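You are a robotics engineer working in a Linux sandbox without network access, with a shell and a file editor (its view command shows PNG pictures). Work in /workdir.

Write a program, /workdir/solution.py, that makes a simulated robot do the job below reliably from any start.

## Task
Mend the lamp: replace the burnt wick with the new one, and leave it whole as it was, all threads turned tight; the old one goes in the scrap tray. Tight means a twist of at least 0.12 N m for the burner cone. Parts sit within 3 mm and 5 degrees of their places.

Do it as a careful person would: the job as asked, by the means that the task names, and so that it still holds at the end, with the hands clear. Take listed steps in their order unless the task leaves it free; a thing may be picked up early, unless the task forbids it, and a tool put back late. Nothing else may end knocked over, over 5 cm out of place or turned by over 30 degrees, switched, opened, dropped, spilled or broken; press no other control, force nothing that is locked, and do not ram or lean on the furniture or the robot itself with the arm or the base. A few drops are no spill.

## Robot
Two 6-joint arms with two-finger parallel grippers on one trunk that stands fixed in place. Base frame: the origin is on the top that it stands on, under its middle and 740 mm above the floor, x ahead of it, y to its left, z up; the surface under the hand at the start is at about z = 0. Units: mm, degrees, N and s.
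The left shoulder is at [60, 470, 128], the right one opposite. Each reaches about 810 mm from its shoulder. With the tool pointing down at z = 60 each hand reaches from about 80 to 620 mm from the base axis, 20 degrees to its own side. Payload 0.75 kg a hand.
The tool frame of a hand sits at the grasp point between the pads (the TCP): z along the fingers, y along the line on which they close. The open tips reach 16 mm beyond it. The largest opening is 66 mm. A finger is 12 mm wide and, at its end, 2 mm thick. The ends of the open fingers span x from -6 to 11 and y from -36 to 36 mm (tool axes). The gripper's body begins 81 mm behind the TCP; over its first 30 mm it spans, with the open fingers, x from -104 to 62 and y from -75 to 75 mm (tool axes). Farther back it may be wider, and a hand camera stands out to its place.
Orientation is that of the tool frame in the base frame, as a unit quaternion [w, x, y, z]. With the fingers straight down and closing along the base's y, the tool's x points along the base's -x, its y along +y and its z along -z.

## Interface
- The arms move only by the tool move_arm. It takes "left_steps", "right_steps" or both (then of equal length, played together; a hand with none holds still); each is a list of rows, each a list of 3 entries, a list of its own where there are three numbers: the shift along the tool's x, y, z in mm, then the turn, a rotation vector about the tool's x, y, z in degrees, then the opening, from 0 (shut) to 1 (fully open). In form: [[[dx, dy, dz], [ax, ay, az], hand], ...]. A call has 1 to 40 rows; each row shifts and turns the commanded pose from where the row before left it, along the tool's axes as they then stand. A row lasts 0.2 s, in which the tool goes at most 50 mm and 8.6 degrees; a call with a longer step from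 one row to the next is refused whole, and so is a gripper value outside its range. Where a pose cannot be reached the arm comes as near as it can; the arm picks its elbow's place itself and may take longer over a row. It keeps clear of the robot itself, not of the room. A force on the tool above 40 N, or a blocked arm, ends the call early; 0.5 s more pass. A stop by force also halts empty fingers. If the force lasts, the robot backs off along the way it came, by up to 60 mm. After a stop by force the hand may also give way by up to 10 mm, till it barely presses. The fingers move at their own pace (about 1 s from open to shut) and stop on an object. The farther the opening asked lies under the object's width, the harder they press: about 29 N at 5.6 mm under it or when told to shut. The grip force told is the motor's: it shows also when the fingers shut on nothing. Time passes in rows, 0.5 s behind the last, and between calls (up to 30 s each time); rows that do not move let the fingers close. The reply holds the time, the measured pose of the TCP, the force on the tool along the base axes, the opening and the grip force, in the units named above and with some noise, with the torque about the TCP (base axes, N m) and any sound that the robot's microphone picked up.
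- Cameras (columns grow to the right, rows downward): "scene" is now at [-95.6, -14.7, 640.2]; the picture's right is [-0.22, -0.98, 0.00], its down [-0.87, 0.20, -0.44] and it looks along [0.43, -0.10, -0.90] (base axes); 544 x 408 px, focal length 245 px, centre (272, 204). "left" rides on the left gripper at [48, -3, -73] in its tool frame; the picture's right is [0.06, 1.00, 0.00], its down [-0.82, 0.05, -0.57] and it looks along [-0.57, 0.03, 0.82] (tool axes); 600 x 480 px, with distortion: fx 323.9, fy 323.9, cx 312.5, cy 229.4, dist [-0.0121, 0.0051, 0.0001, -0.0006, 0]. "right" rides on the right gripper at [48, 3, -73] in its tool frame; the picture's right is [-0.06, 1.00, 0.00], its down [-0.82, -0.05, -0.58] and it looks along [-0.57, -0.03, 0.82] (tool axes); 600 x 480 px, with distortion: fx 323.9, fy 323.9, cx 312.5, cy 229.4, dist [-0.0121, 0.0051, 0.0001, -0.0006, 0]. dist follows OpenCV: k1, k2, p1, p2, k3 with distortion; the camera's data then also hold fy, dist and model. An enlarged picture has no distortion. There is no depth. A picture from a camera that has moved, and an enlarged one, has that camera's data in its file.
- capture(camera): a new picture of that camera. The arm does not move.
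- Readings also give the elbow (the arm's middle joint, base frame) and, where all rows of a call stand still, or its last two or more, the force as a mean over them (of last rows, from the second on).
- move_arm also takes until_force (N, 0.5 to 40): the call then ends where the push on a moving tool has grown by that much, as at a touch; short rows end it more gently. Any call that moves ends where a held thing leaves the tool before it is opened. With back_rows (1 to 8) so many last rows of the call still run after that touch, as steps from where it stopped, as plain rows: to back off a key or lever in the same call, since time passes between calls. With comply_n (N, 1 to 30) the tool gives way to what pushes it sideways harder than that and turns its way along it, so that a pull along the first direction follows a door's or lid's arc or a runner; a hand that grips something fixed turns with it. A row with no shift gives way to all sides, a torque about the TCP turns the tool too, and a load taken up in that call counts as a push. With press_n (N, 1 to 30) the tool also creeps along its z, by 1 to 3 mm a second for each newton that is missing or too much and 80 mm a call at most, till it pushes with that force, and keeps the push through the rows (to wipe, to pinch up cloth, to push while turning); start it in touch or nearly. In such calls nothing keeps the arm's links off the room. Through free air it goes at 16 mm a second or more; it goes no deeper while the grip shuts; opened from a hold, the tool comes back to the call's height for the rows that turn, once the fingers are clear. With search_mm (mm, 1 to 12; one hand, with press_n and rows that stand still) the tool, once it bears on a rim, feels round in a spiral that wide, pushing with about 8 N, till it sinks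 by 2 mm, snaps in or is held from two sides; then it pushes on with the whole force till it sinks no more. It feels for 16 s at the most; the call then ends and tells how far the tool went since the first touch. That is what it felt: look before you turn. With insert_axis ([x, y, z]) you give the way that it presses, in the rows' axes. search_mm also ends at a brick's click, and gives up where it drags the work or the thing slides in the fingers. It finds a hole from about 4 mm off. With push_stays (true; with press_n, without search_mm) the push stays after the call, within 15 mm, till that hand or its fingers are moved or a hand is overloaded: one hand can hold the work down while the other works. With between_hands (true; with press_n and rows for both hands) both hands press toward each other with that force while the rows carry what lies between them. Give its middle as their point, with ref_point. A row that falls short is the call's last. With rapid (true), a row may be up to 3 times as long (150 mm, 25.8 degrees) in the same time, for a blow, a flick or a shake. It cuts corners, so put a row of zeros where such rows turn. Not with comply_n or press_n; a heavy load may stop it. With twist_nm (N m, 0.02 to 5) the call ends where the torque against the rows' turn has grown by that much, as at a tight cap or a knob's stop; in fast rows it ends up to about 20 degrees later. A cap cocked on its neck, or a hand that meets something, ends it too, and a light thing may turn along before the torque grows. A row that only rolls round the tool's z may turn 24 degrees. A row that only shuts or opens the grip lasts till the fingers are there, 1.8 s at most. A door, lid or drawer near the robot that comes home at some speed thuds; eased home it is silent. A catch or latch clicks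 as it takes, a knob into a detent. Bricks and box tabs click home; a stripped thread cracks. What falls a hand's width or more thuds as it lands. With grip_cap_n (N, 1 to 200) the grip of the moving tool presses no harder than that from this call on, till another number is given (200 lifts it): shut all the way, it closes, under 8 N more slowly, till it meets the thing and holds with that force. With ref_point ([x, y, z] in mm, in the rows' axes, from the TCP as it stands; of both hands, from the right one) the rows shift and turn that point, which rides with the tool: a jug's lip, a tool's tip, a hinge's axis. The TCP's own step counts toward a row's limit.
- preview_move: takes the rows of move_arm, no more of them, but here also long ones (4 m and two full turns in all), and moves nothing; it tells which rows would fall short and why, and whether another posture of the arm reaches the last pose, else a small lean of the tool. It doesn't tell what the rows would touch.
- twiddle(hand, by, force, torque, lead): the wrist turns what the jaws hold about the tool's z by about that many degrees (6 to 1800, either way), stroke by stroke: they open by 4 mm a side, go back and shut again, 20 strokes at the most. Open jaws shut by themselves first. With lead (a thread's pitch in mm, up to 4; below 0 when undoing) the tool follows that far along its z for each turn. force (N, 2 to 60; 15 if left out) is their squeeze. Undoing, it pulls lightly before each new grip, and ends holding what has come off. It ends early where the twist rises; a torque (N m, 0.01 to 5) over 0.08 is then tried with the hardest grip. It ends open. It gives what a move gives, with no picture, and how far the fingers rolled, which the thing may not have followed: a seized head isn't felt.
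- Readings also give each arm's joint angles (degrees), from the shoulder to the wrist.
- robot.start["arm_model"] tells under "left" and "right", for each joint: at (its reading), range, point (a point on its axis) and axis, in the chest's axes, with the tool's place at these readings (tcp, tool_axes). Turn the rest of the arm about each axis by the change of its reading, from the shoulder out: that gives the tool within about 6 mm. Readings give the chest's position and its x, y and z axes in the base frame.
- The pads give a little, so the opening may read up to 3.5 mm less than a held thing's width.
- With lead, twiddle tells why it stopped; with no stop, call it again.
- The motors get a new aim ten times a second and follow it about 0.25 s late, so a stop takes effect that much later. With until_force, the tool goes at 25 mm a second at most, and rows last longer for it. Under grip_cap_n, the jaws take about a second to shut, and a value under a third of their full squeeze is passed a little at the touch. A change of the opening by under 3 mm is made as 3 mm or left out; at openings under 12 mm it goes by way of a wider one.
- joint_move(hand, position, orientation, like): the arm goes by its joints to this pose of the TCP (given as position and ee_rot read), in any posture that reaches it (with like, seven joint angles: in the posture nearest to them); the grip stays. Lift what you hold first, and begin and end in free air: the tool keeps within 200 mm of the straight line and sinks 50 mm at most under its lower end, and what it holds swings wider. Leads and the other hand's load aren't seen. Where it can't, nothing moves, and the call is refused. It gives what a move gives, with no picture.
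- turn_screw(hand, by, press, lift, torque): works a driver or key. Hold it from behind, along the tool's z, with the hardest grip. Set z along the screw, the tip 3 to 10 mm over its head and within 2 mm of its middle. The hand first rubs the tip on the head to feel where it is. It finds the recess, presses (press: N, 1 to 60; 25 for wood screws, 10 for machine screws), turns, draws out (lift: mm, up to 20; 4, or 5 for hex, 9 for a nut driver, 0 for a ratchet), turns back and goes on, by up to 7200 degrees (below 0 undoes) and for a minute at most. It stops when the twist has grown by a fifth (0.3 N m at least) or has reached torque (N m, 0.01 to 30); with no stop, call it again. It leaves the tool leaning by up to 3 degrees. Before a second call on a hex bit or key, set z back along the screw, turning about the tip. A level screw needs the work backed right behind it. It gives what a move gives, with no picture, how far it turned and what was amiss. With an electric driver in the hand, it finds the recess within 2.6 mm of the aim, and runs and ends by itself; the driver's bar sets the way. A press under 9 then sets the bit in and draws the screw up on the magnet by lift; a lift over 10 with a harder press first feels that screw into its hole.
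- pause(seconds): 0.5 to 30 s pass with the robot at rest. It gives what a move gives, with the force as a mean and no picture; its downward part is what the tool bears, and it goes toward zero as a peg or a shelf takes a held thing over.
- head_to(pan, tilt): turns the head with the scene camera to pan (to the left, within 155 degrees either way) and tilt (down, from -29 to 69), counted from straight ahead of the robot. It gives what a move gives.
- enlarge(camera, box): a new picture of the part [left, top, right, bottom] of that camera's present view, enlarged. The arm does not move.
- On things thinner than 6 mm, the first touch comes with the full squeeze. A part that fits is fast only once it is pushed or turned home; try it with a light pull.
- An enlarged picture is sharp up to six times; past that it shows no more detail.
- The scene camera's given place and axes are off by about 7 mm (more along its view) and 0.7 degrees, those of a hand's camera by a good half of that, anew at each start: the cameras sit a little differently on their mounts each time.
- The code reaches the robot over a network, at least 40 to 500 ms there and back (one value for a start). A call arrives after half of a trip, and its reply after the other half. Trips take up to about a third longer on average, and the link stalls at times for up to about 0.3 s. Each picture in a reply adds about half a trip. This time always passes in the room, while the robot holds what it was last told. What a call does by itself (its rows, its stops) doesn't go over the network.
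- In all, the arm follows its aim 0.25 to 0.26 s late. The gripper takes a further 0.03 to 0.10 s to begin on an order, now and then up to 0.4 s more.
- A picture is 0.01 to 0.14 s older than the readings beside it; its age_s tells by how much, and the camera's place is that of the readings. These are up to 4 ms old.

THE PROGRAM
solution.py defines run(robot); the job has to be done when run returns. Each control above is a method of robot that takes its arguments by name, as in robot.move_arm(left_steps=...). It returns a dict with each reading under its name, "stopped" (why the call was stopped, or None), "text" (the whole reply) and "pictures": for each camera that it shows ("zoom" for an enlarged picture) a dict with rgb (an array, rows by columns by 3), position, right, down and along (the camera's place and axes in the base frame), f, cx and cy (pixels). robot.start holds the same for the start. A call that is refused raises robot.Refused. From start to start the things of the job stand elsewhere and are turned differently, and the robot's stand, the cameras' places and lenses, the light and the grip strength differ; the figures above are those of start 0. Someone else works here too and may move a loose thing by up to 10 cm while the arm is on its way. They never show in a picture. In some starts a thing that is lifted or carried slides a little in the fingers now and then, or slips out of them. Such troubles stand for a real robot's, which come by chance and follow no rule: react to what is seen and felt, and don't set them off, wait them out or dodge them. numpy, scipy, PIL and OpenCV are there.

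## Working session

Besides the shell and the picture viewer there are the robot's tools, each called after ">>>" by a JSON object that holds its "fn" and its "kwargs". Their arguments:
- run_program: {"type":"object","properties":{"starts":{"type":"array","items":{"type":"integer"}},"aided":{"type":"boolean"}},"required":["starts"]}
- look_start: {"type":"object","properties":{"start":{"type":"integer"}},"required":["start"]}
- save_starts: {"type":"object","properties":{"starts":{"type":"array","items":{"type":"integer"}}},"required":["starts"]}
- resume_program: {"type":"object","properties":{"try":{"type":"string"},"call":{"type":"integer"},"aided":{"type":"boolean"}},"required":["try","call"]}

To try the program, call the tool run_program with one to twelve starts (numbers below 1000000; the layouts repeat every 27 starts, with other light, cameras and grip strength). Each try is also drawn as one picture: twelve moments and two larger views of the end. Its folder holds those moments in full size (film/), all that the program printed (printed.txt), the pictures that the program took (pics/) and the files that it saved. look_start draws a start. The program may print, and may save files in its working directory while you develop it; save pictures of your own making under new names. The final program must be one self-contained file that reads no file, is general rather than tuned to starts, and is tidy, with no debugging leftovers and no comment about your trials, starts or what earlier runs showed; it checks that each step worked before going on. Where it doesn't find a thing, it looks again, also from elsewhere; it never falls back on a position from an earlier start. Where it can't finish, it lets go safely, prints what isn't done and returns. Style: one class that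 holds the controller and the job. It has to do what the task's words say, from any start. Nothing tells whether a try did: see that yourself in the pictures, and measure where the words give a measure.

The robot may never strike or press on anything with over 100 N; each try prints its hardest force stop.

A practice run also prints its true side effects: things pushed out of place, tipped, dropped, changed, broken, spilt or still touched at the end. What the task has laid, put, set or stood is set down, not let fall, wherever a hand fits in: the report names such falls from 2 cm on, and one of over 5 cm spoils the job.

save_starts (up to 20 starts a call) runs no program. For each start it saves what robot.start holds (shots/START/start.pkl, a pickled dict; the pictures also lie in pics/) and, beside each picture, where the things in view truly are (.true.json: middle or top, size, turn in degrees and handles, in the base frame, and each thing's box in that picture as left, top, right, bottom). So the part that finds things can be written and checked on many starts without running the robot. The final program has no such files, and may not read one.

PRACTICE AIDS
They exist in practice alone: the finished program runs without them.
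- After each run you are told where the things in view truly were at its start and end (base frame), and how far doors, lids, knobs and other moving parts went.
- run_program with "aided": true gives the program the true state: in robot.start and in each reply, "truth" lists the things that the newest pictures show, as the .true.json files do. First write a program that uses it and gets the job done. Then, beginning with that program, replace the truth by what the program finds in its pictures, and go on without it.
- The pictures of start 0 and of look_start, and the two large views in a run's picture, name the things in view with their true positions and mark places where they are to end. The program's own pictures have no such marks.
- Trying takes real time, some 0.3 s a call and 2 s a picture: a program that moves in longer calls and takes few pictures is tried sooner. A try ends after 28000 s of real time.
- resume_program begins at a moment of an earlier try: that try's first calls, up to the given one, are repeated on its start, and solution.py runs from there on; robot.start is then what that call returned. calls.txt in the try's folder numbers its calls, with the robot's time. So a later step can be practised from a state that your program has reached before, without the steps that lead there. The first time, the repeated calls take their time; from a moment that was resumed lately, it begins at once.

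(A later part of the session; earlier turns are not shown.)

```bash
cd /workdir && cat src/e_job.py
```

```text
    # ----------------------------------------------------------------- finding

    def survey(self):
        """Views of the whole table, from the scene camera and from each free hand."""
        views = []
        for hand in HANDS:
            self.stow(hand)
        for hand in HANDS:
            if not self.held(hand):
                self.fingers(hand, FULL_OPENING)
                for inward in (35, 65, 90) if hand == "left" else (65, 90):
                    self.travel(hand, self.lookout(hand, inward))
                    views.append(self.snap(hand))
        return views + [self.snap("scene")]

    def stances(self, name, lying=False):
        """The heights and axes in which a thing may rest on the table."""
        if name in FACES:
            yaws = range(-140, -39, 10) if name == "leaflet" else range(0, 180, 12)
            return [(0, self.about(2, yaw)) for yaw in yaws]
        if lying:
            return [(self.foot_height(name, LYING[name]), self.about(2, yaw) @ self.about(1, LYING[name]))
                    for yaw in range(0, 360, 20)]
        return [(0, np.eye(3))]

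    def foot_height(self, name, tilt):
        """How high the middle of a part's foot is when the part touches the ground at a tilt."""
        r, z = self.bands(name)[0].reshape(-1, 2).T
        angle = np.radians(tilt)[..., None]
        return np.max(r * np.sin(angle) - z * np.cos(angle), axis=-1)

    def find(self, name, views):
        """Seek a thing in views and keep its pose; tell whether it was found."""
        found = self.search(views, name, self.stances(name), CELL.get(name, 120))
        if name in LYING and (not found or found[0][0] < 0.8):
            found = sorted(found + self.search(views, name, self.stances(name, True), 160), key=lambda each: -each[0])
        if not found or found[0][0] < 0.6:
            return False
        self.put(name, *found[0][1], sigma=(25, 25, 0.1, 0.05, 0.05, 5))
        for view in views:
            self.measure(view, name, 6 + view.focal[0] * self.wobble(view), loose=(0,) * 6, least=0.45)
        return True

    def look_around(self, names):
        """Find things, looking again from other places if one does not show."""
        views, reaches = self.survey(), [400, 320]
        for name in names:
            while not self.find(name, views):
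                if not reaches:
                    if name in BYSTANDERS:
                        break
                    raise RuntimeError(f"the {name} is nowhere to be seen")
                reach = reaches.pop()
                for hand in HANDS:
                    if not self.held(hand):
                        for inward in (50, 85):
                            self.travel(hand, self.lookout(hand, inward, reach, 320))
                            views.append(self.snap(hand))
                        self.stow(hand)

    def check_load(self, hand):
        """See how a hand holds its load; tell whether the load showed."""
        return self.measure(self.snap(hand), self.held(hand), 25, loose=(3, 0, 6, 0, 3, 0))

    def sight(self, hand, name, radius=25):
        """Measure a thing with a hand's camera and return the view."""
        view = self.snap(hand)
        if not self.measure(view, name, radius, loose=(15, 15, 0, 0, 0, 10 * (name == "tray" or self.lies(name)))):
            raise LookupError(name, "is not where it was")
        return view

    def study_load(self, hand, point, axes):
        """Check the load at a tool pose beside this one, where the bare table is behind it."""
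        foot = self.local_pose(self.held(hand))[0]
        sight = axes @ (foot - self.mount[hand][0])
        points = point + self.about(2, np.arange(0, 360, 20)) @ (80, 0, 0)
        feet = points + axes @ foot
        behind = feet + np.multiply.outer(np.linspace(0, 1, 7), sight * feet[0, 2] / -sight[2])[:, None]
        costs = 0.1 * np.maximum(60 - self.room(behind), 0).mean(0) + np.maximum(18 - self.room(behind).min(0), 0)
        cost, index = self.choose(hand, points, np.array([axes] * len(points)), (0,), self.width(hand), (), costs)
        self.go(hand, points[index] if cost < np.inf else point, axes)
        self.check_load(hand)

    def face(self, hand, name):
        """Go to where the lamp or the tray is in plain view of a hand's camera; tell whether the hand reaches."""
        back, height = (210, 250) if self.held(hand) == "shade" else (15, 190 if name == "tray" else self.top(name) + 90)
        heading, lean = np.reshape(np.meshgrid(range(0, 360, 15), (0, -15, 15, -30, 30)), (2, -1))
        axes = self.pointing_down(heading, lean)
        points = self.where(name) + axes @ (back, 0, -height)
        cost, index = self.choose(hand, points, axes, (0,), self.width(hand), (), 0.1 * np.abs(lean))
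        if cost < np.inf:
            self.go(hand, points[index], axes[index])
        return cost < np.inf

    def sits(self, view, name):
        """Whether a view shows a part upright in its seat; if so it counts as on the lamp."""
        others = [other for other in self.on_lamp if other != name]
        self.stack(others + [name])
        self.measure(view, "lamp", 40)
        self.stack(others)
        self.put(name, *self.seat_pose(name), sigma=(0,) * 6)
        found = self.best_fit(view, name, 12, (1.5, 1.5, 1.5, 1.5, 1.5, 0))
        del self.things[name]
        if found and found.merit > 0.23:
            self.stack(others + [name])
        return name in self.on_lamp

    def in_tray(self, hand, name):
        """Whether a hand's camera, brought over the tray, shows a part in it."""
        if not self.face(hand, "tray"):
            return False
        view = self.sight(hand, "tray", 60)
        stances = [(height + TRAY_FLOOR, axes) for lying in (True, False) for height, axes in self.stances(name, lying)]
        found = self.search([view], name, stances, 120, [(middle - 60, middle + 60) for middle in self.where("tray")[:2]])
        return any(score > 0.3 and self.distance("tray", point + self.top(name) / 2 * axes[:, 2] * (1, 1, 0)) < -3
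                   for score, (point, axes) in found)

    def lies(self, name):
        return self.pose(name)[1][2, 2] < 0.7

    # ---------------------------------------------------------------- handling

    def stack(self, parts):
        """Record which parts are on the lamp; they are seen as one thing with it."""
        self.on_lamp = parts
        self.shapes["lamp"] = PROFILES["lamp"] + [[(r, z + PARTS[name].seat, surface) for r, z, surface in line]
                                                  for name in parts for line in PROFILES[name]]

    def top(self, name):
        return self.bands(name)[0][:, 1::2].max()

    def top_without(self, name):
        """Height of the lamp without one of its parts."""
        return max([134] + [PARTS[other].seat + self.top(other) for other in self.on_lamp if other != name])

    def seat_pose(self, name):
        return self.where("lamp") + PARTS[name].seat * UP, np.eye(3)

    def part_pose(self, name):
        return self.seat_pose(name) if name in self.on_lamp else self.pose(name)

    def grasp_point(self, name, axes, pose=None):
        """Where the grasp point of a tool with these axes has to be to grip a part."""
        point, own_axes = pose or self.part_pose(name)
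        pad = (2, 0, 14) if own_axes[2, 2] < 0.7 else (0, 0, 10) if name == "cone" else (2, 0, 10)
        return point + PARTS[name].grip * own_axes[:, 2] - axes @ pad

    def plan_grasp(self, hand, name, lean, support):
        """The best grasp of a part with the fingers at an angle to its axis, and how far to rise before and after."""
        point, own_axes = self.seat_pose(name) if support == "lamp" else self.pose(name)
        axes = own_axes @ self.pointing_down(np.arange(0, 360, 15), lean)
        slant = np.degrees(np.arccos(-axes[:, 2, 2].clip(-1, 1)))
        costs = 0.03 * (abs(lean) + slant) + 5 * (abs(lean) > 60)
        costs[(np.abs(axes[:, 2, 1]) > 0.05) | (slant > 50) | (slant > 1) * (name == "cone" and own_axes[2, 2] > 0.7)] = np.inf
        points = self.grasp_point(name, axes, (point, own_axes))
        top = max(point[2] + self.top(name) * own_axes[2, 2], self.top_without(name) * (support == "lamp"))
        hover = max(top + 33 - points[0, 2], 40)
        lift = max(hover, (self.top_without(name) + 12 - point[2]) * (support == "lamp"))
        cost, index = self.choose(hand, points, axes, (0, hover, lift), PARTS[name].width + 24, (support, "table"), costs)
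        return SimpleNamespace(cost=cost, hand=hand, axes=axes[index], hover=hover, lift=lift, support=support)

    def best_grasp(self, name, wanted, place):
        """The best grasp by either hand, seeing to it that a part for the lamp can be put on as it is held."""
        grasps = []
        for hand, lean in product([self.lamp_hand] if name in self.on_lamp else HANDS, LEANS):
            grasp = self.plan_grasp(hand, name, lean, "lamp" if name in self.on_lamp else name)
            if place == "lamp" and grasp.cost < np.inf:
                grasp.cost += min(self.plan_grasp(hand, name, lean, "lamp").cost if hand == wanted else np.inf, 8)
            else:
                grasp.cost += 8 * (hand != wanted)
            grasps.append(grasp)
        return min(grasps, key=lambda grasp: grasp.cost)

    def close_on(self, name, grasp):
        """Look at a part from above, go down round it and shut the fingers."""
        hand, axes, part = grasp.hand, grasp.axes, PARTS[name]
        self.fingers(hand, FULL_OPENING)
        self.go(hand, self.grasp_point(name, axes) + grasp.hover * UP, axes)
        self.sight(hand, grasp.support, 70)
        self.move(hand, self.grasp_point(name, axes) + grasp.hover * UP, axes, within=2)
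        self.sight(hand, grasp.support)
        self.fingers(hand, part.width + 24)
        self.move(hand, self.grasp_point(name, axes), axes, step=8, within=1.2)
        self.measure(self.snap(hand), grasp.support, 12)
        self.squeeze(hand, name)

    def squeeze(self, hand, name):
        self.relax(hand)
        if abs(self.fingers(hand, 0, grip_cap_n=PARTS[name].squeeze) - PARTS[name].width + 1) > 4.5:
            raise LookupError(name, "has been missed by the fingers")

    def pick(self, name, grasp):
        """Take a part up and tell which hand holds it."""
        if grasp.cost == np.inf:
            raise RuntimeError(f"no hand can get at the {name}")
        hand = grasp.hand
        raised = 0.0
        if name == "cone" and name in self.on_lamp:
            raised = self.unscrew(grasp)
        else:
            self.close_on(name, grasp)
        (point, axes), (tool_point, tool_axes) = self.part_pose(name), self.tool(hand)
        point = point + raised * UP
        grip = (point + PARTS[name].grip * axes[:, 2] - tool_point) @ tool_axes * (1, 0, 1)
        along = axes[:, 2] @ tool_axes
        axes = self.about(1, np.degrees(np.arctan2(along[0], along[2])))
        self.put(name, grip - PARTS[name].grip * axes[:, 2], axes, hand, sigma=(0.8, 0.2, 1.5, 0.3, 0.5, 0))
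        self.stack([other for other in self.on_lamp if other != name])
        self.doubt("lamp", (1, 1))
        self.move(hand, tool_point + (grasp.lift - raised) * UP, grasp.axes, step=10)
        return hand

    def tool_for(self, hand, foot, axes):
        """Tool poses at which the held part has its foot and axes so."""
        point, own_axes = self.local_pose(self.held(hand))
        tool_axes = axes @ own_axes.T
        return foot - tool_axes @ point, tool_axes

    def release(self, hand, name, rise):
        """Open the fingers on a part, a little higher up if they are caught, and draw the hand up."""
        width = PARTS[name].width
        self.relax(hand)
        self.things.pop(self.held(hand), None)
        for _ in range(4):
            if self.fingers(hand, width + 16) > width + 10:
                break
            self.fingers(hand, width + 1)
            self.rise(hand, 4, step=2)
        self.rise(hand, rise, step=8)
        self.fingers(hand, FULL_OPENING)

    def free_spots(self, name, hands, wanted_room):
        """Spots on the table for a part, and what speaks against each."""
        spots = np.array([(x, y, 0.0) for x in range(20, 381, 20) for y in range(-340, 341, 20)])
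        room = self.room(spots + 10 * UP) - self.bands(name)[0][:, 0::2].max()
        costs = 0.1 * np.maximum(wanted_room - room, 0) + 0.003 * np.linalg.norm(spots - self.where("lamp"), axis=1)
        for other in self.things.keys() & {"lamp", "tray", "new wick", "cone"} - {name}:
            needed = 170 if name == "chimney" or other == "lamp" else 110
            costs += 0.04 * np.maximum(needed - np.linalg.norm(spots - self.where(other), axis=1), 0)
        for hand in hands:
            costs += 0.02 * np.maximum(np.linalg.norm(spots[:, :2] - self.shoulder[hand][:2], axis=1) - 470, 0)
        best = [index for index in np.argsort(costs) if room[index] > 25][:60]
        return spots[best], costs[best]

    def set_down(self, hand, foot, axes):
        """Lower the held part till it rests at a pose, and let it go."""
        name = self.held(hand)
        point, tool_axes = self.tool_for(hand, foot, axes)
        self.move(hand, point + 10 * UP, tool_axes, step=10)
        self.feel_down(hand, point, tool_axes, 15)
        point = np.r_[self.where(name)[:2], foot[2]]
        self.release(hand, name, 50)
        self.put(name, point, axes, sigma=(2, 2, 0.1, 0.05, 0.05, 0))

    def park(self, hand, name, taker):
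        """Stand the held part on a free spot where a hand can take it again.

        A part that is held crosswise is laid down instead, so that it can be gripped at a slant.
        """
        tilt = LYING[name] * 1.0 if self.local_pose(name)[1][2, 2] > -0.4 else 0.0
        spots, costs = self.free_spots(name, {hand, taker}, 130 if tilt else 60)
        spot, yaw, spin = np.reshape(np.meshgrid(range(len(spots)), range(0, 360, 20), (0, 180)[:1 + bool(tilt)]), (3, -1))
        axes = self.about(2, yaw) @ self.about(1, tilt) @ self.about(2, spin)
        feet = spots[spot] + self.foot_height(name, tilt) * UP
        outward = (feet - self.shoulder[taker]) * (1, 1, 0)
        costs = costs[spot] + 6 * np.abs(np.sum(axes[..., 2] * outward, axis=1)) / np.linalg.norm(outward, axis=1)
        points, tool_axes = self.tool_for(hand, feet, axes)
        cost, index = self.choose(hand, points, tool_axes, (0, 45), PARTS[name].width + 24, ("table",), costs)
        if cost == np.inf:
            raise RuntimeError(f"there is no room to set the {name} down")
        self.go(hand, points[index] + 45 * UP, tool_axes[index])
        self.check_load(hand)
        self.set_down(hand, feet[index], axes[index])
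        self.sight(hand, name)

    def scrap(self, hand, name):
        """Lay the held wick in the tray, slanting so that it comes to lie; tell whether the hand reaches."""
        yaw, spin, tilt = np.reshape(np.meshgrid(range(0, 360, 15), (0, 180), (30, 38, 70, LYING[name])), (3, -1))
        axes = self.about(2, yaw) @ self.about(1, tilt) @ self.about(2, spin)
        offsets = self.about(2, yaw) @ (-22, 0, TRAY_FLOOR) + np.outer(self.foot_height(name, tilt), UP)
        for looked in (False, True):
            points, tool_axes = self.tool_for(hand, self.where("tray") + offsets, axes)
            costs = 0.1 * np.maximum(38 - tilt, 0) + 100 * np.maximum(tool_axes[:, 2, 2] + 0.7, 0)
            cost, index = self.choose(hand, points, tool_axes, (0, 60), 30, ("table", "tray"), costs)
            if cost > 8 + 2 * looked:
                return False
            if not looked:
                self.face(hand, "tray")
                self.check_load(hand)
                self.sight(hand, "tray", 60)
        self.go(hand, points[index] + 60 * UP, tool_axes[index])
        self.set_down(hand, self.where("tray") + offsets[index], axes[index])
        del self.things[name]
        if not self.in_tray(hand, name):
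            raise LookupError(name, "does not show in the tray")
        return True

    def plan_seating(self, hand, name, above):
        """How to turn the held part so that the hand can lower it onto the lamp; None if it cannot."""
        if hand != self.lamp_hand or self.local_pose(name)[1][2, 2] > -0.85:
            return None
        spins = self.about(2, np.arange(0, 360, 10))
        points, axes = self.tool_for(hand, self.seat_pose(name)[0], spins)
        costs = 0.0
        if name == "cone":
            costs = 0.1 * np.abs(self.joints_for(hand, points, axes)[:, 5] - self.stroke_range(hand)[0])
        cost, index = self.choose(hand, points, axes, (0, above), PARTS[name].width + 20, ("lamp",), costs)
        return spins[index] if cost < np.inf else None

    def fit_on(self, hand, name):
        """Put the held part in its seat, trying a little beside if it meets the rim; tell whether the hand reaches."""
        part = PARTS[name]
        above = self.top_without(name) + 12 - part.seat
        for attempt in range(10):
            spin = self.plan_seating(hand, name, above)
            if spin is not None:
                if name == "shade":
                    self.face(hand, "lamp")
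                    self.sight(hand, "lamp", 60)
                else:
                    self.study_load(hand, *self.tool_for(hand, self.seat_pose(name)[0] + (above + 10) * UP, spin))
                spin = self.plan_seating(hand, name, above)
            if spin is None:
                return False
            if self.seat(hand, name, spin, above, self.about(2, 137 * attempt) @ (0.9 * np.sqrt(attempt), 0, 0)):
                break
        else:
            raise RuntimeError(f"the {name} does not go into its seat")
        if name == "cone":
            self.screw_on(hand)
        self.release(hand, name, max(self.top_without(name), part.seat + self.top(name)) + 40 - self.tool(hand)[0][2])
        self.doubt("lamp", (1, 1))
        if not self.sits(self.snap(hand), name):
            raise LookupError(name, "does not show in its seat")
        return True

    def seat(self, hand, name, spin, above, aside):
        """Lower the held part toward its seat from so far above; tell whether it went in, else lift it again."""
        entry, rest = PARTS[name].entry, THREAD_LENGTH * (name == "cone")

        def pose(height):
            return self.tool_for(hand, self.seat_pose(name)[0] + aside + height * UP, spin)

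        def aim(radius):
            return self.check_load(hand) if name == "shade" else self.sight(hand, "lamp", radius)

        tip = self.local_pose(name)[0]
        self.go(hand, *pose(above))
        aim(50)
        self.move(hand, *pose(above), step=8, within=1.5, tip=tip)
        self.move(hand, *pose(rest + entry + 8), step=8, within=1.0, tip=tip)
        aim(20)
        self.move(hand, *pose(rest + entry + 3), step=8, within=0.7, tip=tip)
        if self.feel_down(hand, *pose(rest), 8) < min(0.5 * entry, 5):
            return True
        self.relax(hand)
        self.move(hand, *pose(above), step=6)
        return False

    # -------------------------------------------------------------- the thread

    def cone_joints(self, hand, height, spin):
        """Joint readings for gripping the cone, so far above its seat, with the wrist at an angle."""
        point = self.where("lamp") + (PARTS["cone"].seat + PARTS["cone"].grip + 10 + height) * UP
        heading = np.degrees(np.arctan2(*(point - self.shoulder[hand])[1::-1]))
        joints = self.joints_for(hand, point, self.pointing_down(heading))
        return joints + np.multiply.outer(spin - joints[5], np.eye(6)[5])

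    def stroke_range(self, hand):
        """The widest range through which the wrist can turn over the lamp without meeting anything."""
        spins = np.arange(-150, 151, 10)
        free = self.clearance(hand, self.cone_joints(hand, 0, spins), 50, ("lamp",)) > 3
        runs = np.split(spins, np.flatnonzero(np.diff(free)) + 1)[int(not free[0])::2]
        if not runs:
            raise RuntimeError("there is no room to turn the cone")
        return max(runs, key=len)[[0, -1]]

    def turn(self, hand, by, press, pace, **options):
        """Turn the gripped cone along its thread, pressing the lamp down so that it does not turn too.

        Tells how far the wrist went, whether it went all the way, and the twist at the end.
        """
        start, (point, axes) = self.joints[hand], self.tool(hand)
        change = self.joints_for(hand, point - THREAD_PITCH * by / 360 * UP, axes) - start + by * np.eye(6)[5]
        lead = self.push_lead(hand, -press * UP)
        self.play(hand, np.array([start + lead] * 2))
        count = int(abs(by) / pace) + 1
        done = self.play(hand, start + lead + np.outer(np.r_[1:count + 1, count, count] / count, change), **options)
        twist = self.reading[hand + "_ft_torque"][2]
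        self.relax(hand)
        self.state[self.slot["lamp"][:2]] += (self.tool(hand)[0] - point)[:2]
        self.doubt("lamp", (1, 1))
        return SimpleNamespace(angle=abs(self.joints[hand][5] - start[5]), done=done, twist=twist)

    def regrip(self, hand, height, spin):
        """Let the cone go, turn the wrist back well above it and grip it again."""
        self.release(hand, "cone", 30)
        self.follow(hand, self.through([self.joints[hand], self.cone_joints(hand, height + 30, spin)]))
        self.sight(hand, "lamp", 60)
        self.fingers(hand, 56)
        self.move(hand, *self.tool(hand, self.cone_joints(hand, height + 25, spin)), step=6)
        self.move(hand, *self.tool(hand, self.cone_joints(hand, height, spin)), step=6, within=1.2)
        self.squeeze(hand, "cone")

    def unscrew(self, grasp):
        """Grip the cone, turn it off its thread and lift it a little; tell how far above its seat it is."""
        hand, needed = grasp.hand, THREAD_ANGLE + 90
        low, high = self.stroke_range(hand)
        grasp.axes = self.tool(hand, self.cone_joints(hand, 0, high))[1]
        self.close_on("cone", grasp)
        turned = self.turn(hand, -40, 6, 4).angle
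        while turned < 4 * THREAD_ANGLE:
            turned += self.turn(hand, max(low - self.joints[hand][5], turned - needed), 3, 8).angle
            if turned > needed - 10:
                point, grasp.axes = self.tool(hand)
                self.rise(hand, 10, step=5)
                lamp = self.best_fit(self.snap(hand), "lamp", 25, (3, 3, 10, 0, 0, 0))
                if not lamp or self.pose("lamp", lamp.state)[0][2] < 4:
                    return THREAD_LENGTH + self.tool(hand)[0][2] - point[2]
                self.move(hand, point, step=3)
                self.relax(hand)
                needed += high - low
            self.regrip(hand, min(THREAD_PITCH * turned / 360, THREAD_LENGTH), high)
        raise RuntimeError("the cone does not come off its thread")

    def screw_on(self, hand):
        """Turn the cone down its thread till it meets its seat, then tighten it."""
        low, high = self.stroke_range(hand)
        turned = 0.0
        del self.things["cone"]
        self.stack(self.on_lamp + ["cone"])
        self.relax(hand)
        while turned < 2.5 * THREAD_ANGLE:
            stroke = self.turn(hand, max(high - 20 - self.joints[hand][5], 10), 3, 6, twist_nm=0.1)
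            turned += stroke.angle
            if not stroke.done and any(self.turn(hand, by, 3, 2).twist > TIGHT_TWIST for by in (10, 7, 7)):
                if turned < 0.7 * THREAD_ANGLE:
                    raise LookupError("cone", "has jammed on its thread")
                return
            self.regrip(hand, max(THREAD_LENGTH - THREAD_PITCH * turned / 360, 0), low)
        raise LookupError("cone", "does not get tight")

    # ----------------------------------------------------------------- the job

    def bring(self, name, place):
        """Take a part to the table, the tray or the lamp, by way of the table if it must change hands."""
        wanted, missing = self.lamp_hand, []
        for _ in range(10):
            try:
                while missing:
                    self.recover(missing[-1])
                    missing.pop()
                if name not in self.things and name not in self.on_lamp:
                    if place == "tray" and any(self.in_tray(hand, name) for hand in HANDS):
                        return
                    self.look_around([name])
                hand = self.things[name].hand if name in self.things else None
                hand = hand or self.pick(name, self.best_grasp(name, wanted, place))
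                if place == "table":
                    return self.park(hand, name, wanted)
                if self.scrap(hand, name) if place == "tray" else self.fit_on(hand, name):
                    return
                if place == "tray":
                    wanted = HANDS[hand == "left"]
                self.park(hand, name, wanted)
            except LookupError as mishap:
                print("The", *mishap.args)
                missing.append(mishap.args[0])
        raise RuntimeError(f"the {name} could not be brought to the {place}")

    def back_off(self):
        """Free the fingers of what they have not taken hold of, and draw low hands straight up."""
        for hand in HANDS:
            if not self.held(hand):
                self.fingers(hand, self.width(hand) + 20)
            point, axes = self.tool(hand)
            heights = [height for height in (30, 60, 90, 140) if point[2] + height < 330
                       and self.within_range(self.joints_for(hand, point + height * UP, axes))]
            if heights:
                self.rise(hand, heights[-1])

    def recover(self, name):
        """After a mishap, find the lamp or the tray again, or see whether a lost part is in its seat."""
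        self.back_off()
        if name in self.on_lamp or name not in PARTS:
            return self.look_around(["lamp" if name in PARTS else name])
        self.things.pop(name, None)
        if all(PARTS[other].seat <= PARTS[name].seat for other in self.on_lamp):
            self.fingers(self.lamp_hand, FULL_OPENING)
            self.face(self.lamp_hand, "lamp")
            self.sits(self.snap(self.lamp_hand), name)

    def prepare(self):
        """Learn how the hands' cameras sit, find everything and choose the hand that works on the lamp."""
        self.stack(["burnt wick", "cone", "chimney", "shade"])
        for hand in HANDS:
            if not self.measure(self.view_of(hand, self.robot.start["pictures"][hand]), "fingers", 40):
                self.travel(hand, self.lookout(hand, 35))
                self.measure(self.snap(hand), "fingers", 40)
        self.look_around(["lamp", "leaflet", "tray", "block", "new wick"])
        self.lamp_hand = min(HANDS, key=lambda hand: np.linalg.norm(self.where("lamp") - self.shoulder[hand]))

    def withdraw(self):
        """Set down what the hands still hold and draw them back."""
        self.back_off()
        for hand in HANDS:
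            if self.held(hand):
                self.park(hand, self.held(hand), hand)
        for hand in HANDS:
            self.stow(hand)

    def attempt(self, action, *arguments):
        """Do a piece of the job and tell whether it worked."""
        try:
            action(*arguments)
        except (RuntimeError, LookupError, ValueError, self.robot.Refused) as trouble:
            print("Trouble:", *trouble.args)
            return False
        return True

    def mend(self):
        """Do the steps in order. Only a burnt wick that is lost on its way to the tray does not stop the rest."""
        undone = list(STEPS)
        for name, place in STEPS if self.attempt(self.prepare) else ():
            if self.attempt(self.bring, name, place):
                undone.remove((name, place))
            elif place != "tray" or name in self.on_lamp or not self.attempt(self.withdraw):
                break
        self.attempt(self.withdraw)
        if undone:
            print("Not done:", ", ".join(f"{name} to the {place}" for name, place in undone))
        else:
            print("The lamp is mended and the burnt wick is in the tray.")
```

```bash
cd /workdir && cat src/c_vision.py
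```

```text
    # ------------------------------------------------------------- estimation

    def track(self, name, mean, sigma):
        """Give a name six or more numbers in the filter, forgetting what was known of it."""
        if name not in self.slot:
            self.slot[name] = np.arange(len(self.state), len(self.state) + len(mean))
            self.state = np.r_[self.state, mean]
            self.covariance = np.pad(self.covariance, (0, len(mean)))
        slot = self.slot[name]
        self.state[slot] = mean
        self.covariance[slot, :] = self.covariance[:, slot] = 0
        self.doubt(name, sigma)

    def doubt(self, name, sigma):
        slot = self.slot[name][:len(sigma)]
        self.covariance[slot, slot] += np.square(sigma)

    def put(self, name, point, axes=None, hand=None, sigma=(10, 10, 0.1, 0.05, 0.05, 0)):
        """Record a thing at a pose in the base frame, or in a hand's tool frame."""
        self.things[name] = SimpleNamespace(axes=np.eye(3) if axes is None else axes, hand=hand)
        self.track(name, np.r_[point, 0, 0, 0], sigma)

    def local_pose(self, name, state=None):
        numbers = (self.state if state is None else state)[self.slot[name]]
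        return numbers[:3], self.turned(numbers[3:]) @ self.things[name].axes

    def pose(self, name, state=None):
        """A thing's origin and axes in the base frame."""
        point, axes = self.local_pose(name, state)
        if self.things[name].hand:
            tool_point, tool_axes = self.tool(self.things[name].hand, state=state)
            return tool_point + tool_axes @ point, tool_axes @ axes
        return point.copy(), axes

    def where(self, name):
        return self.pose(name)[0]

    def eye(self, view, state=None):
        """True place and axes of the camera that took a view."""
        error = (self.state if state is None else state)[self.slot[view.camera]][-6:]
        if view.camera == "scene":
            return view.point + error[:3], self.turned(error[3:]) @ view.axes
        point, axes = self.tool(view.camera, view.joints, state)
        mount_point, mount_axes = self.mount[view.camera]
        return point + axes @ (mount_point + error[:3]), axes @ self.turned(error[3:]) @ mount_axes

    # ---------------------------------------------------------------- pictures

    def view_of(self, camera, picture):
        """A picture with its lens, and its brightness and warmth as two channels."""
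        root = np.sqrt(picture["rgb"].astype(np.float32) + 4)
        tint = np.dstack([root.mean(2), root[..., 0] - root[..., 2]])
        return SimpleNamespace(
            camera=camera, tint=cv2.GaussianBlur(tint, (0, 0), 0.8), slopes={},
            joints=self.joints.get(camera), width=self.width(camera) if camera in HANDS else None,
            size=np.array(tint.shape[1::-1]), point=np.array(picture["position"], float),
            axes=Rotation.from_matrix(np.array([picture[k] for k in ("right", "down", "along")]).T).as_matrix(),
            focal=np.array([picture["f"], picture.get("fy", picture["f"])]),
            centre=np.array([picture["cx"], picture["cy"]]) - 0.5, lens=picture.get("dist", np.zeros(5)))

    def snap(self, camera):
        if camera in HANDS:
            moved = np.abs(self.joints[camera] - self.last_look[camera]).max()
            self.last_look[camera] = self.joints[camera]
            self.doubt(camera, np.full(6, min(0.03 + 0.006 * moved, 0.2)))
        return self.view_of(camera, self.robot.capture(camera=camera)["pictures"][camera])

    @staticmethod
    def pixels(view, points):
        """Where points, given in the camera's frame, show in the picture."""
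        flat = np.clip(points[..., :2] / np.maximum(points[..., 2:], 1.0), -3, 3)
        x, y = flat[..., 0], flat[..., 1]
        k1, k2, p1, p2, k3 = view.lens
        r2 = x * x + y * y
        radial = 1 + r2 * (k1 + r2 * (k2 + r2 * k3))
        bent = np.stack([x * radial + 2 * p1 * x * y + p2 * (r2 + 2 * x * x),
                         y * radial + 2 * p2 * x * y + p1 * (r2 + 2 * y * y)], -1)
        return view.centre + view.focal * bent

    def project(self, view, name, points, state=None):
        """Where points of a thing, given in its own frame, show in the picture."""
        eye_point, eye_axes = self.eye(view, state)
        point, axes = self.tool(view.camera, view.joints, state) if name == "fingers" else self.pose(name, state)
        return self.pixels(view, (points @ axes.T + point - eye_point) @ eye_axes)

    # ---------------------------------------------------------------- outlines

    @staticmethod
    def finger_corners(view, side):
        """Four corners along the outline of a finger, as its camera sees it."""
        y = view.width / 2
        return np.array([(15.96, y + 8.85, -13.3), (9.055, y - 1.5, 16.7), (9.055, y, 16.7),
                         (-1.8, y, 16.82), (-9.27, y, -28.18)]) * (1, side, 1)

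    def in_sight(self, view, spots):
        """Which picture points lie inside the frame and beside the fingers."""
        seen = np.all((spots > 3) & (spots < view.size - 4), axis=-1)
        for side in (1, -1) if view.camera in HANDS else ():
            back, _, top, tip, root = self.project(view, "fingers", self.finger_corners(view, side))
            beyond = [side * (spots - a) @ ((b - a)[::-1] * (1, -1)) / np.linalg.norm(b - a)
                      for a, b in ((top, back), (tip, top), (root, tip))]
            seen &= np.max(beyond, axis=0) > 3
        return seen

    @staticmethod
    def cast(bands, eye, rays):
        """First band of a turned part that each ray meets, and after how many ray lengths."""
        r0, z0, r1, z1 = bands.T
        rise = np.where(np.abs(z1 - z0) < 0.01, 0.01, z1 - z0)
        slope = (r1 - r0) / rise
        radius, growth = r0 + slope * (eye[2] - z0), slope * rays[:, 2:]
        a = (rays[:, :2] ** 2).sum(1, keepdims=True) - growth ** 2
        b = (rays[:, :2] @ eye[:2])[:, None] - radius * growth
        square = b * b - a * (eye[:2] @ eye[:2] - radius ** 2)
        reach = np.full(a.shape, 1e6)
        for sign in (1, -1):
            t = (sign * np.sqrt(np.abs(square)) - b) / (a + 1e-12)
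            share = (eye[2] + t * rays[:, 2:] - z0) / rise
            reach = np.where((square >= 0) & (t > 0) & (share >= 0) & (share <= 1) & (t < reach), t, reach)
        return reach.argmin(1), reach.min(1)

    def bands(self, name):
        """The conical bands of a turned thing, with their surfaces."""
        pairs = [pair for line in self.shapes[name] for pair in zip(line, line[1:])]
        return np.array([a[:2] + b[:2] for a, b in pairs], float), [b[2] for _, b in pairs]

    def contours(self, name, eye, spacing):
        """Points and tangents of all rims and flanks that may show as edges from an eye."""
        bands, surfaces = self.bands(name)
        points, tangents = [], []
        facing = []
        for (r0, z0, r1, z1), surface in zip(bands, surfaces):
            facing.append(lambda angle, r=r0, z=z0, dr=r1 - r0, dz=z1 - z0:
                          dz * (eye[0] * np.cos(angle) + eye[1] * np.sin(angle) - r) > dr * (eye[2] - z))
            cosine = (r0 + (r1 - r0) * (eye[2] - z0) / (z1 - z0 + 1e-9)) / (np.hypot(*eye[:2]) + 1e-9)
            for sign in (1, -1) if abs(cosine) < 1 else ():
                angle = np.arctan2(eye[1], eye[0]) + sign * np.arccos(cosine)
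                ends = np.array([(r * np.cos(angle), r * np.sin(angle), z) for r, z in ((r0, z0), (r1, z1))])
                length = np.linalg.norm(ends[1] - ends[0])
                count = int(length / spacing) + 1
                points.append(ends[0] + np.outer((np.arange(count) + 0.5) / count, ends[1] - ends[0]))
                tangents.append(np.tile((ends[1] - ends[0]) / length, (count, 1)))
        for k, band in enumerate(bands):
            joined = k + 1 < len(bands) and np.array_equal(bands[k + 1, :2], band[2:])
            opens = k == 0 or not np.array_equal(bands[k - 1, 2:], band[:2])
            for (r, z), inner in [(band[2:], joined)] + [(band[:2], False)] * opens:
                angle = np.linspace(0, 2 * np.pi, int(2 * np.pi * r / spacing) + 8 * (r > 0), endpoint=False)
                if inner and surfaces[k] == surfaces[k + 1]:
                    angle = angle[facing[k](angle) != facing[k + 1](angle)]
                points.append(np.c_[r * np.cos(angle), r * np.sin(angle), np.full(len(angle), z)])
                tangents.append(np.c_[-np.sin(angle), np.cos(angle), 0 * angle])
        return np.vstack(points), np.vstack(tangents)

    def surfaces_met(self, name, eye, rays):
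        """Surface and distance at which rays from the eye first meet a turned thing.

        Glass counts only on the thing whose outline is being drawn.
        """
        met, nearest = np.full(len(rays), "plain", object), np.full(len(rays), 1e6)
        for other in self.things.keys() & self.shapes.keys():
            bands, surfaces = self.bands(other)
            solid = np.array([other == name or not s.startswith("glass") for s in surfaces])
            if solid.any():
                point, axes = self.pose(other)
                band, reach = self.cast(bands[solid], (eye - point) @ axes, rays @ axes)
                met = np.where(reach < nearest, np.array(surfaces, object)[solid][band], met)
                nearest = np.minimum(reach, nearest)
        return met, nearest

    def outline(self, view, name):
        """The edges that a thing should show: points, tangents and the change in tint across them."""
        if name in FACES or name == "fingers":
            points, tangents, steps = self.wire_outline(view, name)
            outside = np.zeros(len(points))
        else:
            eye = self.eye(view)[0]
            point, axes = self.pose(name)
            size = self.bands(name)[0].max()
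            spacing = min(5 * np.linalg.norm(eye - point) / view.focal[0], size / 25)
            points, tangents = self.contours(name, (eye - point) @ axes, max(spacing, size / 60))
            rays = points @ axes.T + point - eye
            distance = np.linalg.norm(rays, axis=1, keepdims=True)
            aside = np.cross(rays, tangents @ axes.T)
            aside *= 0.12 / (np.linalg.norm(aside, axis=1, keepdims=True) + 1e-9)
            (back, back_at), (front, front_at) = (self.surfaces_met(name, eye, (rays + s * aside) / distance)
                                                  for s in (-1, 1))
            gaps = np.array([back_at, front_at]) - distance.T
            keep = (gaps.max(0) > -1.5) & (gaps.min(0) > -5) & (gaps.min(0) < 5) & (back != front)
            steps = np.array([np.subtract(TINT[b], TINT[a]) for a, b in zip(back, front)])
            outside = 1.0 * (front == "plain") - (back == "plain")
            points, tangents, steps, outside = points[keep], tangents[keep], steps[keep], outside[keep]
        if name != "fingers":
            seen = self.in_sight(view, self.project(view, name, points))
            points, tangents, steps, outside = points[seen], tangents[seen], steps[seen], outside[seen]
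        return SimpleNamespace(name=name, points=points, tangents=tangents, outside=outside, full=70,
                               steps=steps / np.maximum(np.linalg.norm(steps, axis=1, keepdims=True), 1e-6))

    def wire_outline(self, view, name):
        """Points, tangents and steps in tint along the straight edges of a square thing or the fingers."""
        lines = []
        for side in (1, -1) if name == "fingers" else ():
            back, thin, top, tip, root = self.finger_corners(view, side)
            lines += [(a, b, n, (side, 0)) for a, b, n in ((back, thin, 25), (top, tip, 8), (tip, root, 25))]
        for half, front, back, tint in FACES.get(name, ()):
            point, axes = self.pose(name)
            eye = (self.eye(view)[0] - point) @ axes
            corners = np.array([(-half, *front), (half, *front), (half, *back), (-half, *back)])
            for a, b in zip(corners, np.roll(corners, -1, axis=0)):
                wall_shows = name == "block" and np.cross(b - a, eye - a)[2] < 0
                flat = (1, 1, not wall_shows)
                lines.append((a * flat, b * flat, 24 // len(FACES[name]), np.negative(tint)))
        points, tangents, steps = [], [], []
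        for a, b, count, step in lines:
            points += [a + share * (b - a) for share in (np.arange(count) + 1) / (count + 1)]
            tangents += [(b - a) / np.linalg.norm(b - a)] * count
            steps += [step] * count
        return np.array(points), np.array(tangents), np.array(steps, float)

    def on_picture(self, view, edges, state=None):
        """Picture points of an outline and the unit normals there."""
        spots, ahead = self.project(view, edges.name, np.array([edges.points, edges.points + 0.01 * edges.tangents]), state)
        along = ahead - spots
        return spots, along[:, ::-1] * (-1, 1) / (np.linalg.norm(along, axis=1, keepdims=True) + 1e-12)

    # ----------------------------------------------------------------- fitting

    @staticmethod
    def agreement(slope, steps):
        """How well slopes of tint bear out expected steps, from -1 to 1; no step expects any edge."""
        along = slope[..., 0] * steps[..., 0] + slope[..., 1] * steps[..., 1]
        strength = np.where(steps.any(-1), along, 0.5 * np.abs(slope[..., 0]))
        return strength, strength / (np.abs(strength) + 0.35)

    def matches(self, view, edges, radius, zoom=0.0, count=1):
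        """Shift an outline within a radius (pixels) and enlarge it by up to a share; return the best scores and places."""
        spots, normals = self.on_picture(view, edges)
        signed = np.flatnonzero(edges.steps.any(1))
        if len(signed) < 20:
            return []
        size = np.ptp(spots, axis=0).max()
        stride = 2 if size > 70 else 1
        if stride not in view.slopes:
            smooth = cv2.GaussianBlur(view.tint, (0, 0), 0.4 + 1.3 * (stride - 1))
            slopes = np.dstack([np.gradient(smooth, axis=1), np.gradient(smooth, axis=0)]) * stride
            view.slopes[stride] = np.pad(slopes, ((160, 160), (160, 160), (0, 0)))
        shifts = np.arange(-int(min(radius, 150)), int(min(radius, 150)) + 1, stride)
        growths = np.arange(-int(zoom * size / 5), int(zoom * size / 5) + 1) * 5 / size
        zoomed = spots + np.multiply.outer(growths, spots - spots.mean(0))
        signed = signed[::len(signed) // 150 + 1]
        score = np.zeros((len(zoomed), len(shifts), len(shifts)), np.float32)
        for layer, k in product(range(len(zoomed)), signed):
            x, y = np.clip(np.round(zoomed[layer, k]), 0, view.size - 1).astype(int) + 160 + shifts[0]
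            window = view.slopes[stride][y:y + len(shifts) * stride:stride, x:x + len(shifts) * stride:stride]
            strength = window @ np.float32(np.outer(normals[k], edges.steps[k]).ravel())
            score[layer] += strength / (np.abs(strength) + 0.35) / len(signed)
        found = []
        for _ in range(count):
            layer, row, column = np.unravel_index(score.argmax(), score.shape)
            found.append((score[layer, row, column], zoomed[layer] + (shifts[column], shifts[row])))
            score[max(layer - 1, 0):layer + 2, max(row - 3, 0):row + 4, max(column - 3, 0):column + 4] = -1
        return found

    def nearest_edges(self, view, edges, spots, normals, spread):
        """For each outline point the offset to the likeliest edge along its normal, its weight and its sharpness.

        Shiny things are full of edges, so one with calm ground beyond it is preferred.
        """
        along = np.arange(-np.ceil(2.5 * spread) - 1, np.ceil(2.5 * spread) + 1.1, 0.5)

        def tint_at(offsets):
            line = np.float32(spots[:, None] + normals[:, None] * offsets[..., None])
            return cv2.remap(view.tint, line, None, cv2.INTER_CUBIC, borderMode=cv2.BORDER_REPLICATE)

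        strength, score = self.agreement(2 * np.gradient(tint_at(along), axis=1), edges.steps[:, None])
        peak = (strength[:, 1:-1] >= strength[:, 2:]) & (strength[:, 1:-1] > strength[:, :-2])
        sharpness = peak * np.maximum(score[:, 1:-1], 0) * np.exp(-0.5 * (along[1:-1] / spread) ** 2)
        beyond = [tint_at(along[1:-1] + gap * edges.outside[:, None]) for gap in (2, 4, 6, 9)]
        weight = sharpness / (1 + np.square(np.ptp(beyond, axis=0) / 1.5).sum(-1))
        row, best = np.arange(len(spots)), weight.argmax(1)
        before, top, after = (strength[row, best + k] for k in range(3))
        offset = along[best + 1] + 0.25 * (before - after) / np.minimum(before + after - 2 * top, -1e-6)
        return np.clip(offset, along[0], along[-1]), weight[row, best], sharpness[row, best]

    @staticmethod
    def picture_flaws(spots, normals, edges):
        """Edge shifts that blur, bloom and an imperfect model cause without any change of pose."""
        spread = 0.005 * (spots - spots.mean(0))
        return np.c_[0.25 * normals, normals * spread[:, :1], normals * spread[:, 1:], 0.3 * edges.steps[:, 0]]

    def fit(self, view, edges, aim, loose):
        """Lay an outline on the picture's edges, starting from the picture points `aim`.

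        The thing's pose is given the extra doubt `loose`. Returns the quality of
        the fit and its normal equations, without changing the filter.
        """
        own = self.slot.get(edges.name, np.zeros(0, int))
        free = np.r_[self.slot[view.camera], own]
        prior = self.covariance[np.ix_(free, free)] + np.diag(np.r_[np.zeros(len(free) - len(own)), np.square(loose)])
        state = self.state.copy()
        for round_, spread in enumerate((2, 2, 3, 2.5, 2, 1.5, 1.2, 1, 1, 1)):
            spots, normals = self.on_picture(view, edges, state)
            if round_ < 2:
                offset, weight = ((aim - spots) * normals).sum(1), np.ones(len(spots))
            else:
                offset, weight, sharpness = self.nearest_edges(view, edges, spots, normals, spread)
            if round_ in (0, 2, 6):
                slope = np.zeros((len(spots), len(free)))
                for column, index in enumerate(free):
                    nudged = state.copy()
                    nudged[index] += 0.01
                    slope[:, column] = ((self.project(view, edges.name, edges.points, nudged) - spots) * normals).sum(1) * 100
            weight_of = weight / (0.4 * spread) ** 2 * min(1.0, 60 / len(spots))
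            flaws = self.picture_flaws(spots, normals, edges)
            weighted, flawed = slope.T * weight_of, flaws.T * weight_of
            weighted -= weighted @ flaws @ np.linalg.solve(flawed @ flaws + np.eye(flaws.shape[1]), flawed)
            matrix = weighted @ slope
            vector = weighted @ (offset + slope @ (state - self.state)[free])
            gain = np.linalg.solve(np.eye(len(free)) + matrix @ prior, vector)
            state[free] = self.state[free] + prior @ gain
        quality, strain = sharpness[edges.steps.any(1)].mean(), gain @ prior @ gain
        return SimpleNamespace(merit=quality * self.share_seen(edges) - 0.003 * strain, quality=quality, strain=strain,
                               state=state, free=free, matrix=matrix, vector=vector, evidence=vector @ prior @ gain)

    def adopt(self, name, found, loose):
        """Put a fit into the filter; a thing that is clearly not where it was has moved."""
        free, unit = found.free, np.eye(len(found.free))
        prior = self.covariance[np.ix_(free, free)]
        unmoved = found.vector @ prior @ np.linalg.solve(unit + found.matrix @ prior, found.vector)
        if found.evidence - unmoved > 12:
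            self.doubt(name, loose)
        gain = self.covariance[:, free] @ np.linalg.inv(unit + found.matrix @ self.covariance[np.ix_(free, free)])
        self.state = self.state + gain @ found.vector
        self.covariance = self.covariance - gain @ found.matrix @ self.covariance[free]
        self.covariance = (self.covariance + self.covariance.T) / 2

    @staticmethod
    def share_seen(edges):
        return np.sqrt(min(edges.steps.any(1).sum() / edges.full, 1))

    def best_fit(self, view, name, radius, loose):
        """The best fit of a thing within a radius (pixels) of where it is believed to be, if it is in sight."""
        edges = self.outline(view, name)
        zoom = 0.14 if name == "fingers" else 0.04 + 0.01 * loose[2]
        fits = [self.fit(view, edges, aim, loose) for _, aim in self.matches(view, edges, radius, zoom, 3)]
        return max(fits, key=lambda fit: fit.merit, default=None)

    def measure(self, view, name, radius=25, loose=(15, 15, 0, 0, 0, 0), least=0.23):
        """Fit a thing near where it is believed to be; tell whether it was seen."""
        loose = () if name == "fingers" else loose
        found = self.best_fit(view, name, radius, loose)
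        if not found or found.merit < least:
            return False
        self.adopt(name, found, loose)
        return True

    def search(self, views, name, stances, cell, area=BENCH):
        """Seek a thing all over an area, cell by cell; return scores and likely poses, the best first.

        Stances are the (height, axes) in which the thing may rest there.
        """
        loose = (cell, cell, 0, 0, 0, 15 * (len(stances) > 1))
        guesses, found = [], []
        for view in views:
            for x, y in product(*(np.arange(low + cell / 2, high, cell) for low, high in area)):
                radius = view.focal[0] * (0.6 * cell / np.linalg.norm(self.eye(view)[0] - (x, y, 50)) + self.wobble(view))
                for height, axes in stances:
                    self.put(name, (x, y, height), axes)
                    edges = self.outline(view, name)
                    guesses += [(score * self.share_seen(edges), view, (x, y, height), axes, edges, aim)
                                for score, aim in self.matches(view, edges, radius)]
        for _, view, point, axes, edges, aim in sorted(guesses, key=lambda guess: -guess[0])[:40]:
            self.put(name, point, axes)
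            pose = self.pose(name, self.fit(view, edges, aim, loose).state)
            if all(np.linalg.norm(pose[0] - other[1][0]) > 12 or np.trace(pose[1].T @ other[1][1]) < 2.9 for other in found):
                self.put(name, *pose)
                fits = [self.best_fit(each, name, 6 + each.focal[0] * self.wobble(each), loose) for each in views]
                merits = sorted([fit.merit for fit in fits if fit] + [0, 0])
                found.append((merits[-1] + 0.5 * merits[-2], pose))
        del self.things[name]
        return sorted(found, key=lambda each: -each[0])

    def wobble(self, view):
        """How far, in radians, a camera's line of sight may be off."""
        slot = self.slot[view.camera]
        turns = np.zeros((3, len(slot)))
        for column, index in enumerate(slot):
            nudged = self.state.copy()
            nudged[index] += 1
            turns[:, column] = self.eye(view, nudged)[1][:, 2] - self.eye(view)[1][:, 2]
        return 2 * np.sqrt(np.trace(turns @ self.covariance[np.ix_(slot, slot)] @ turns.T))
```

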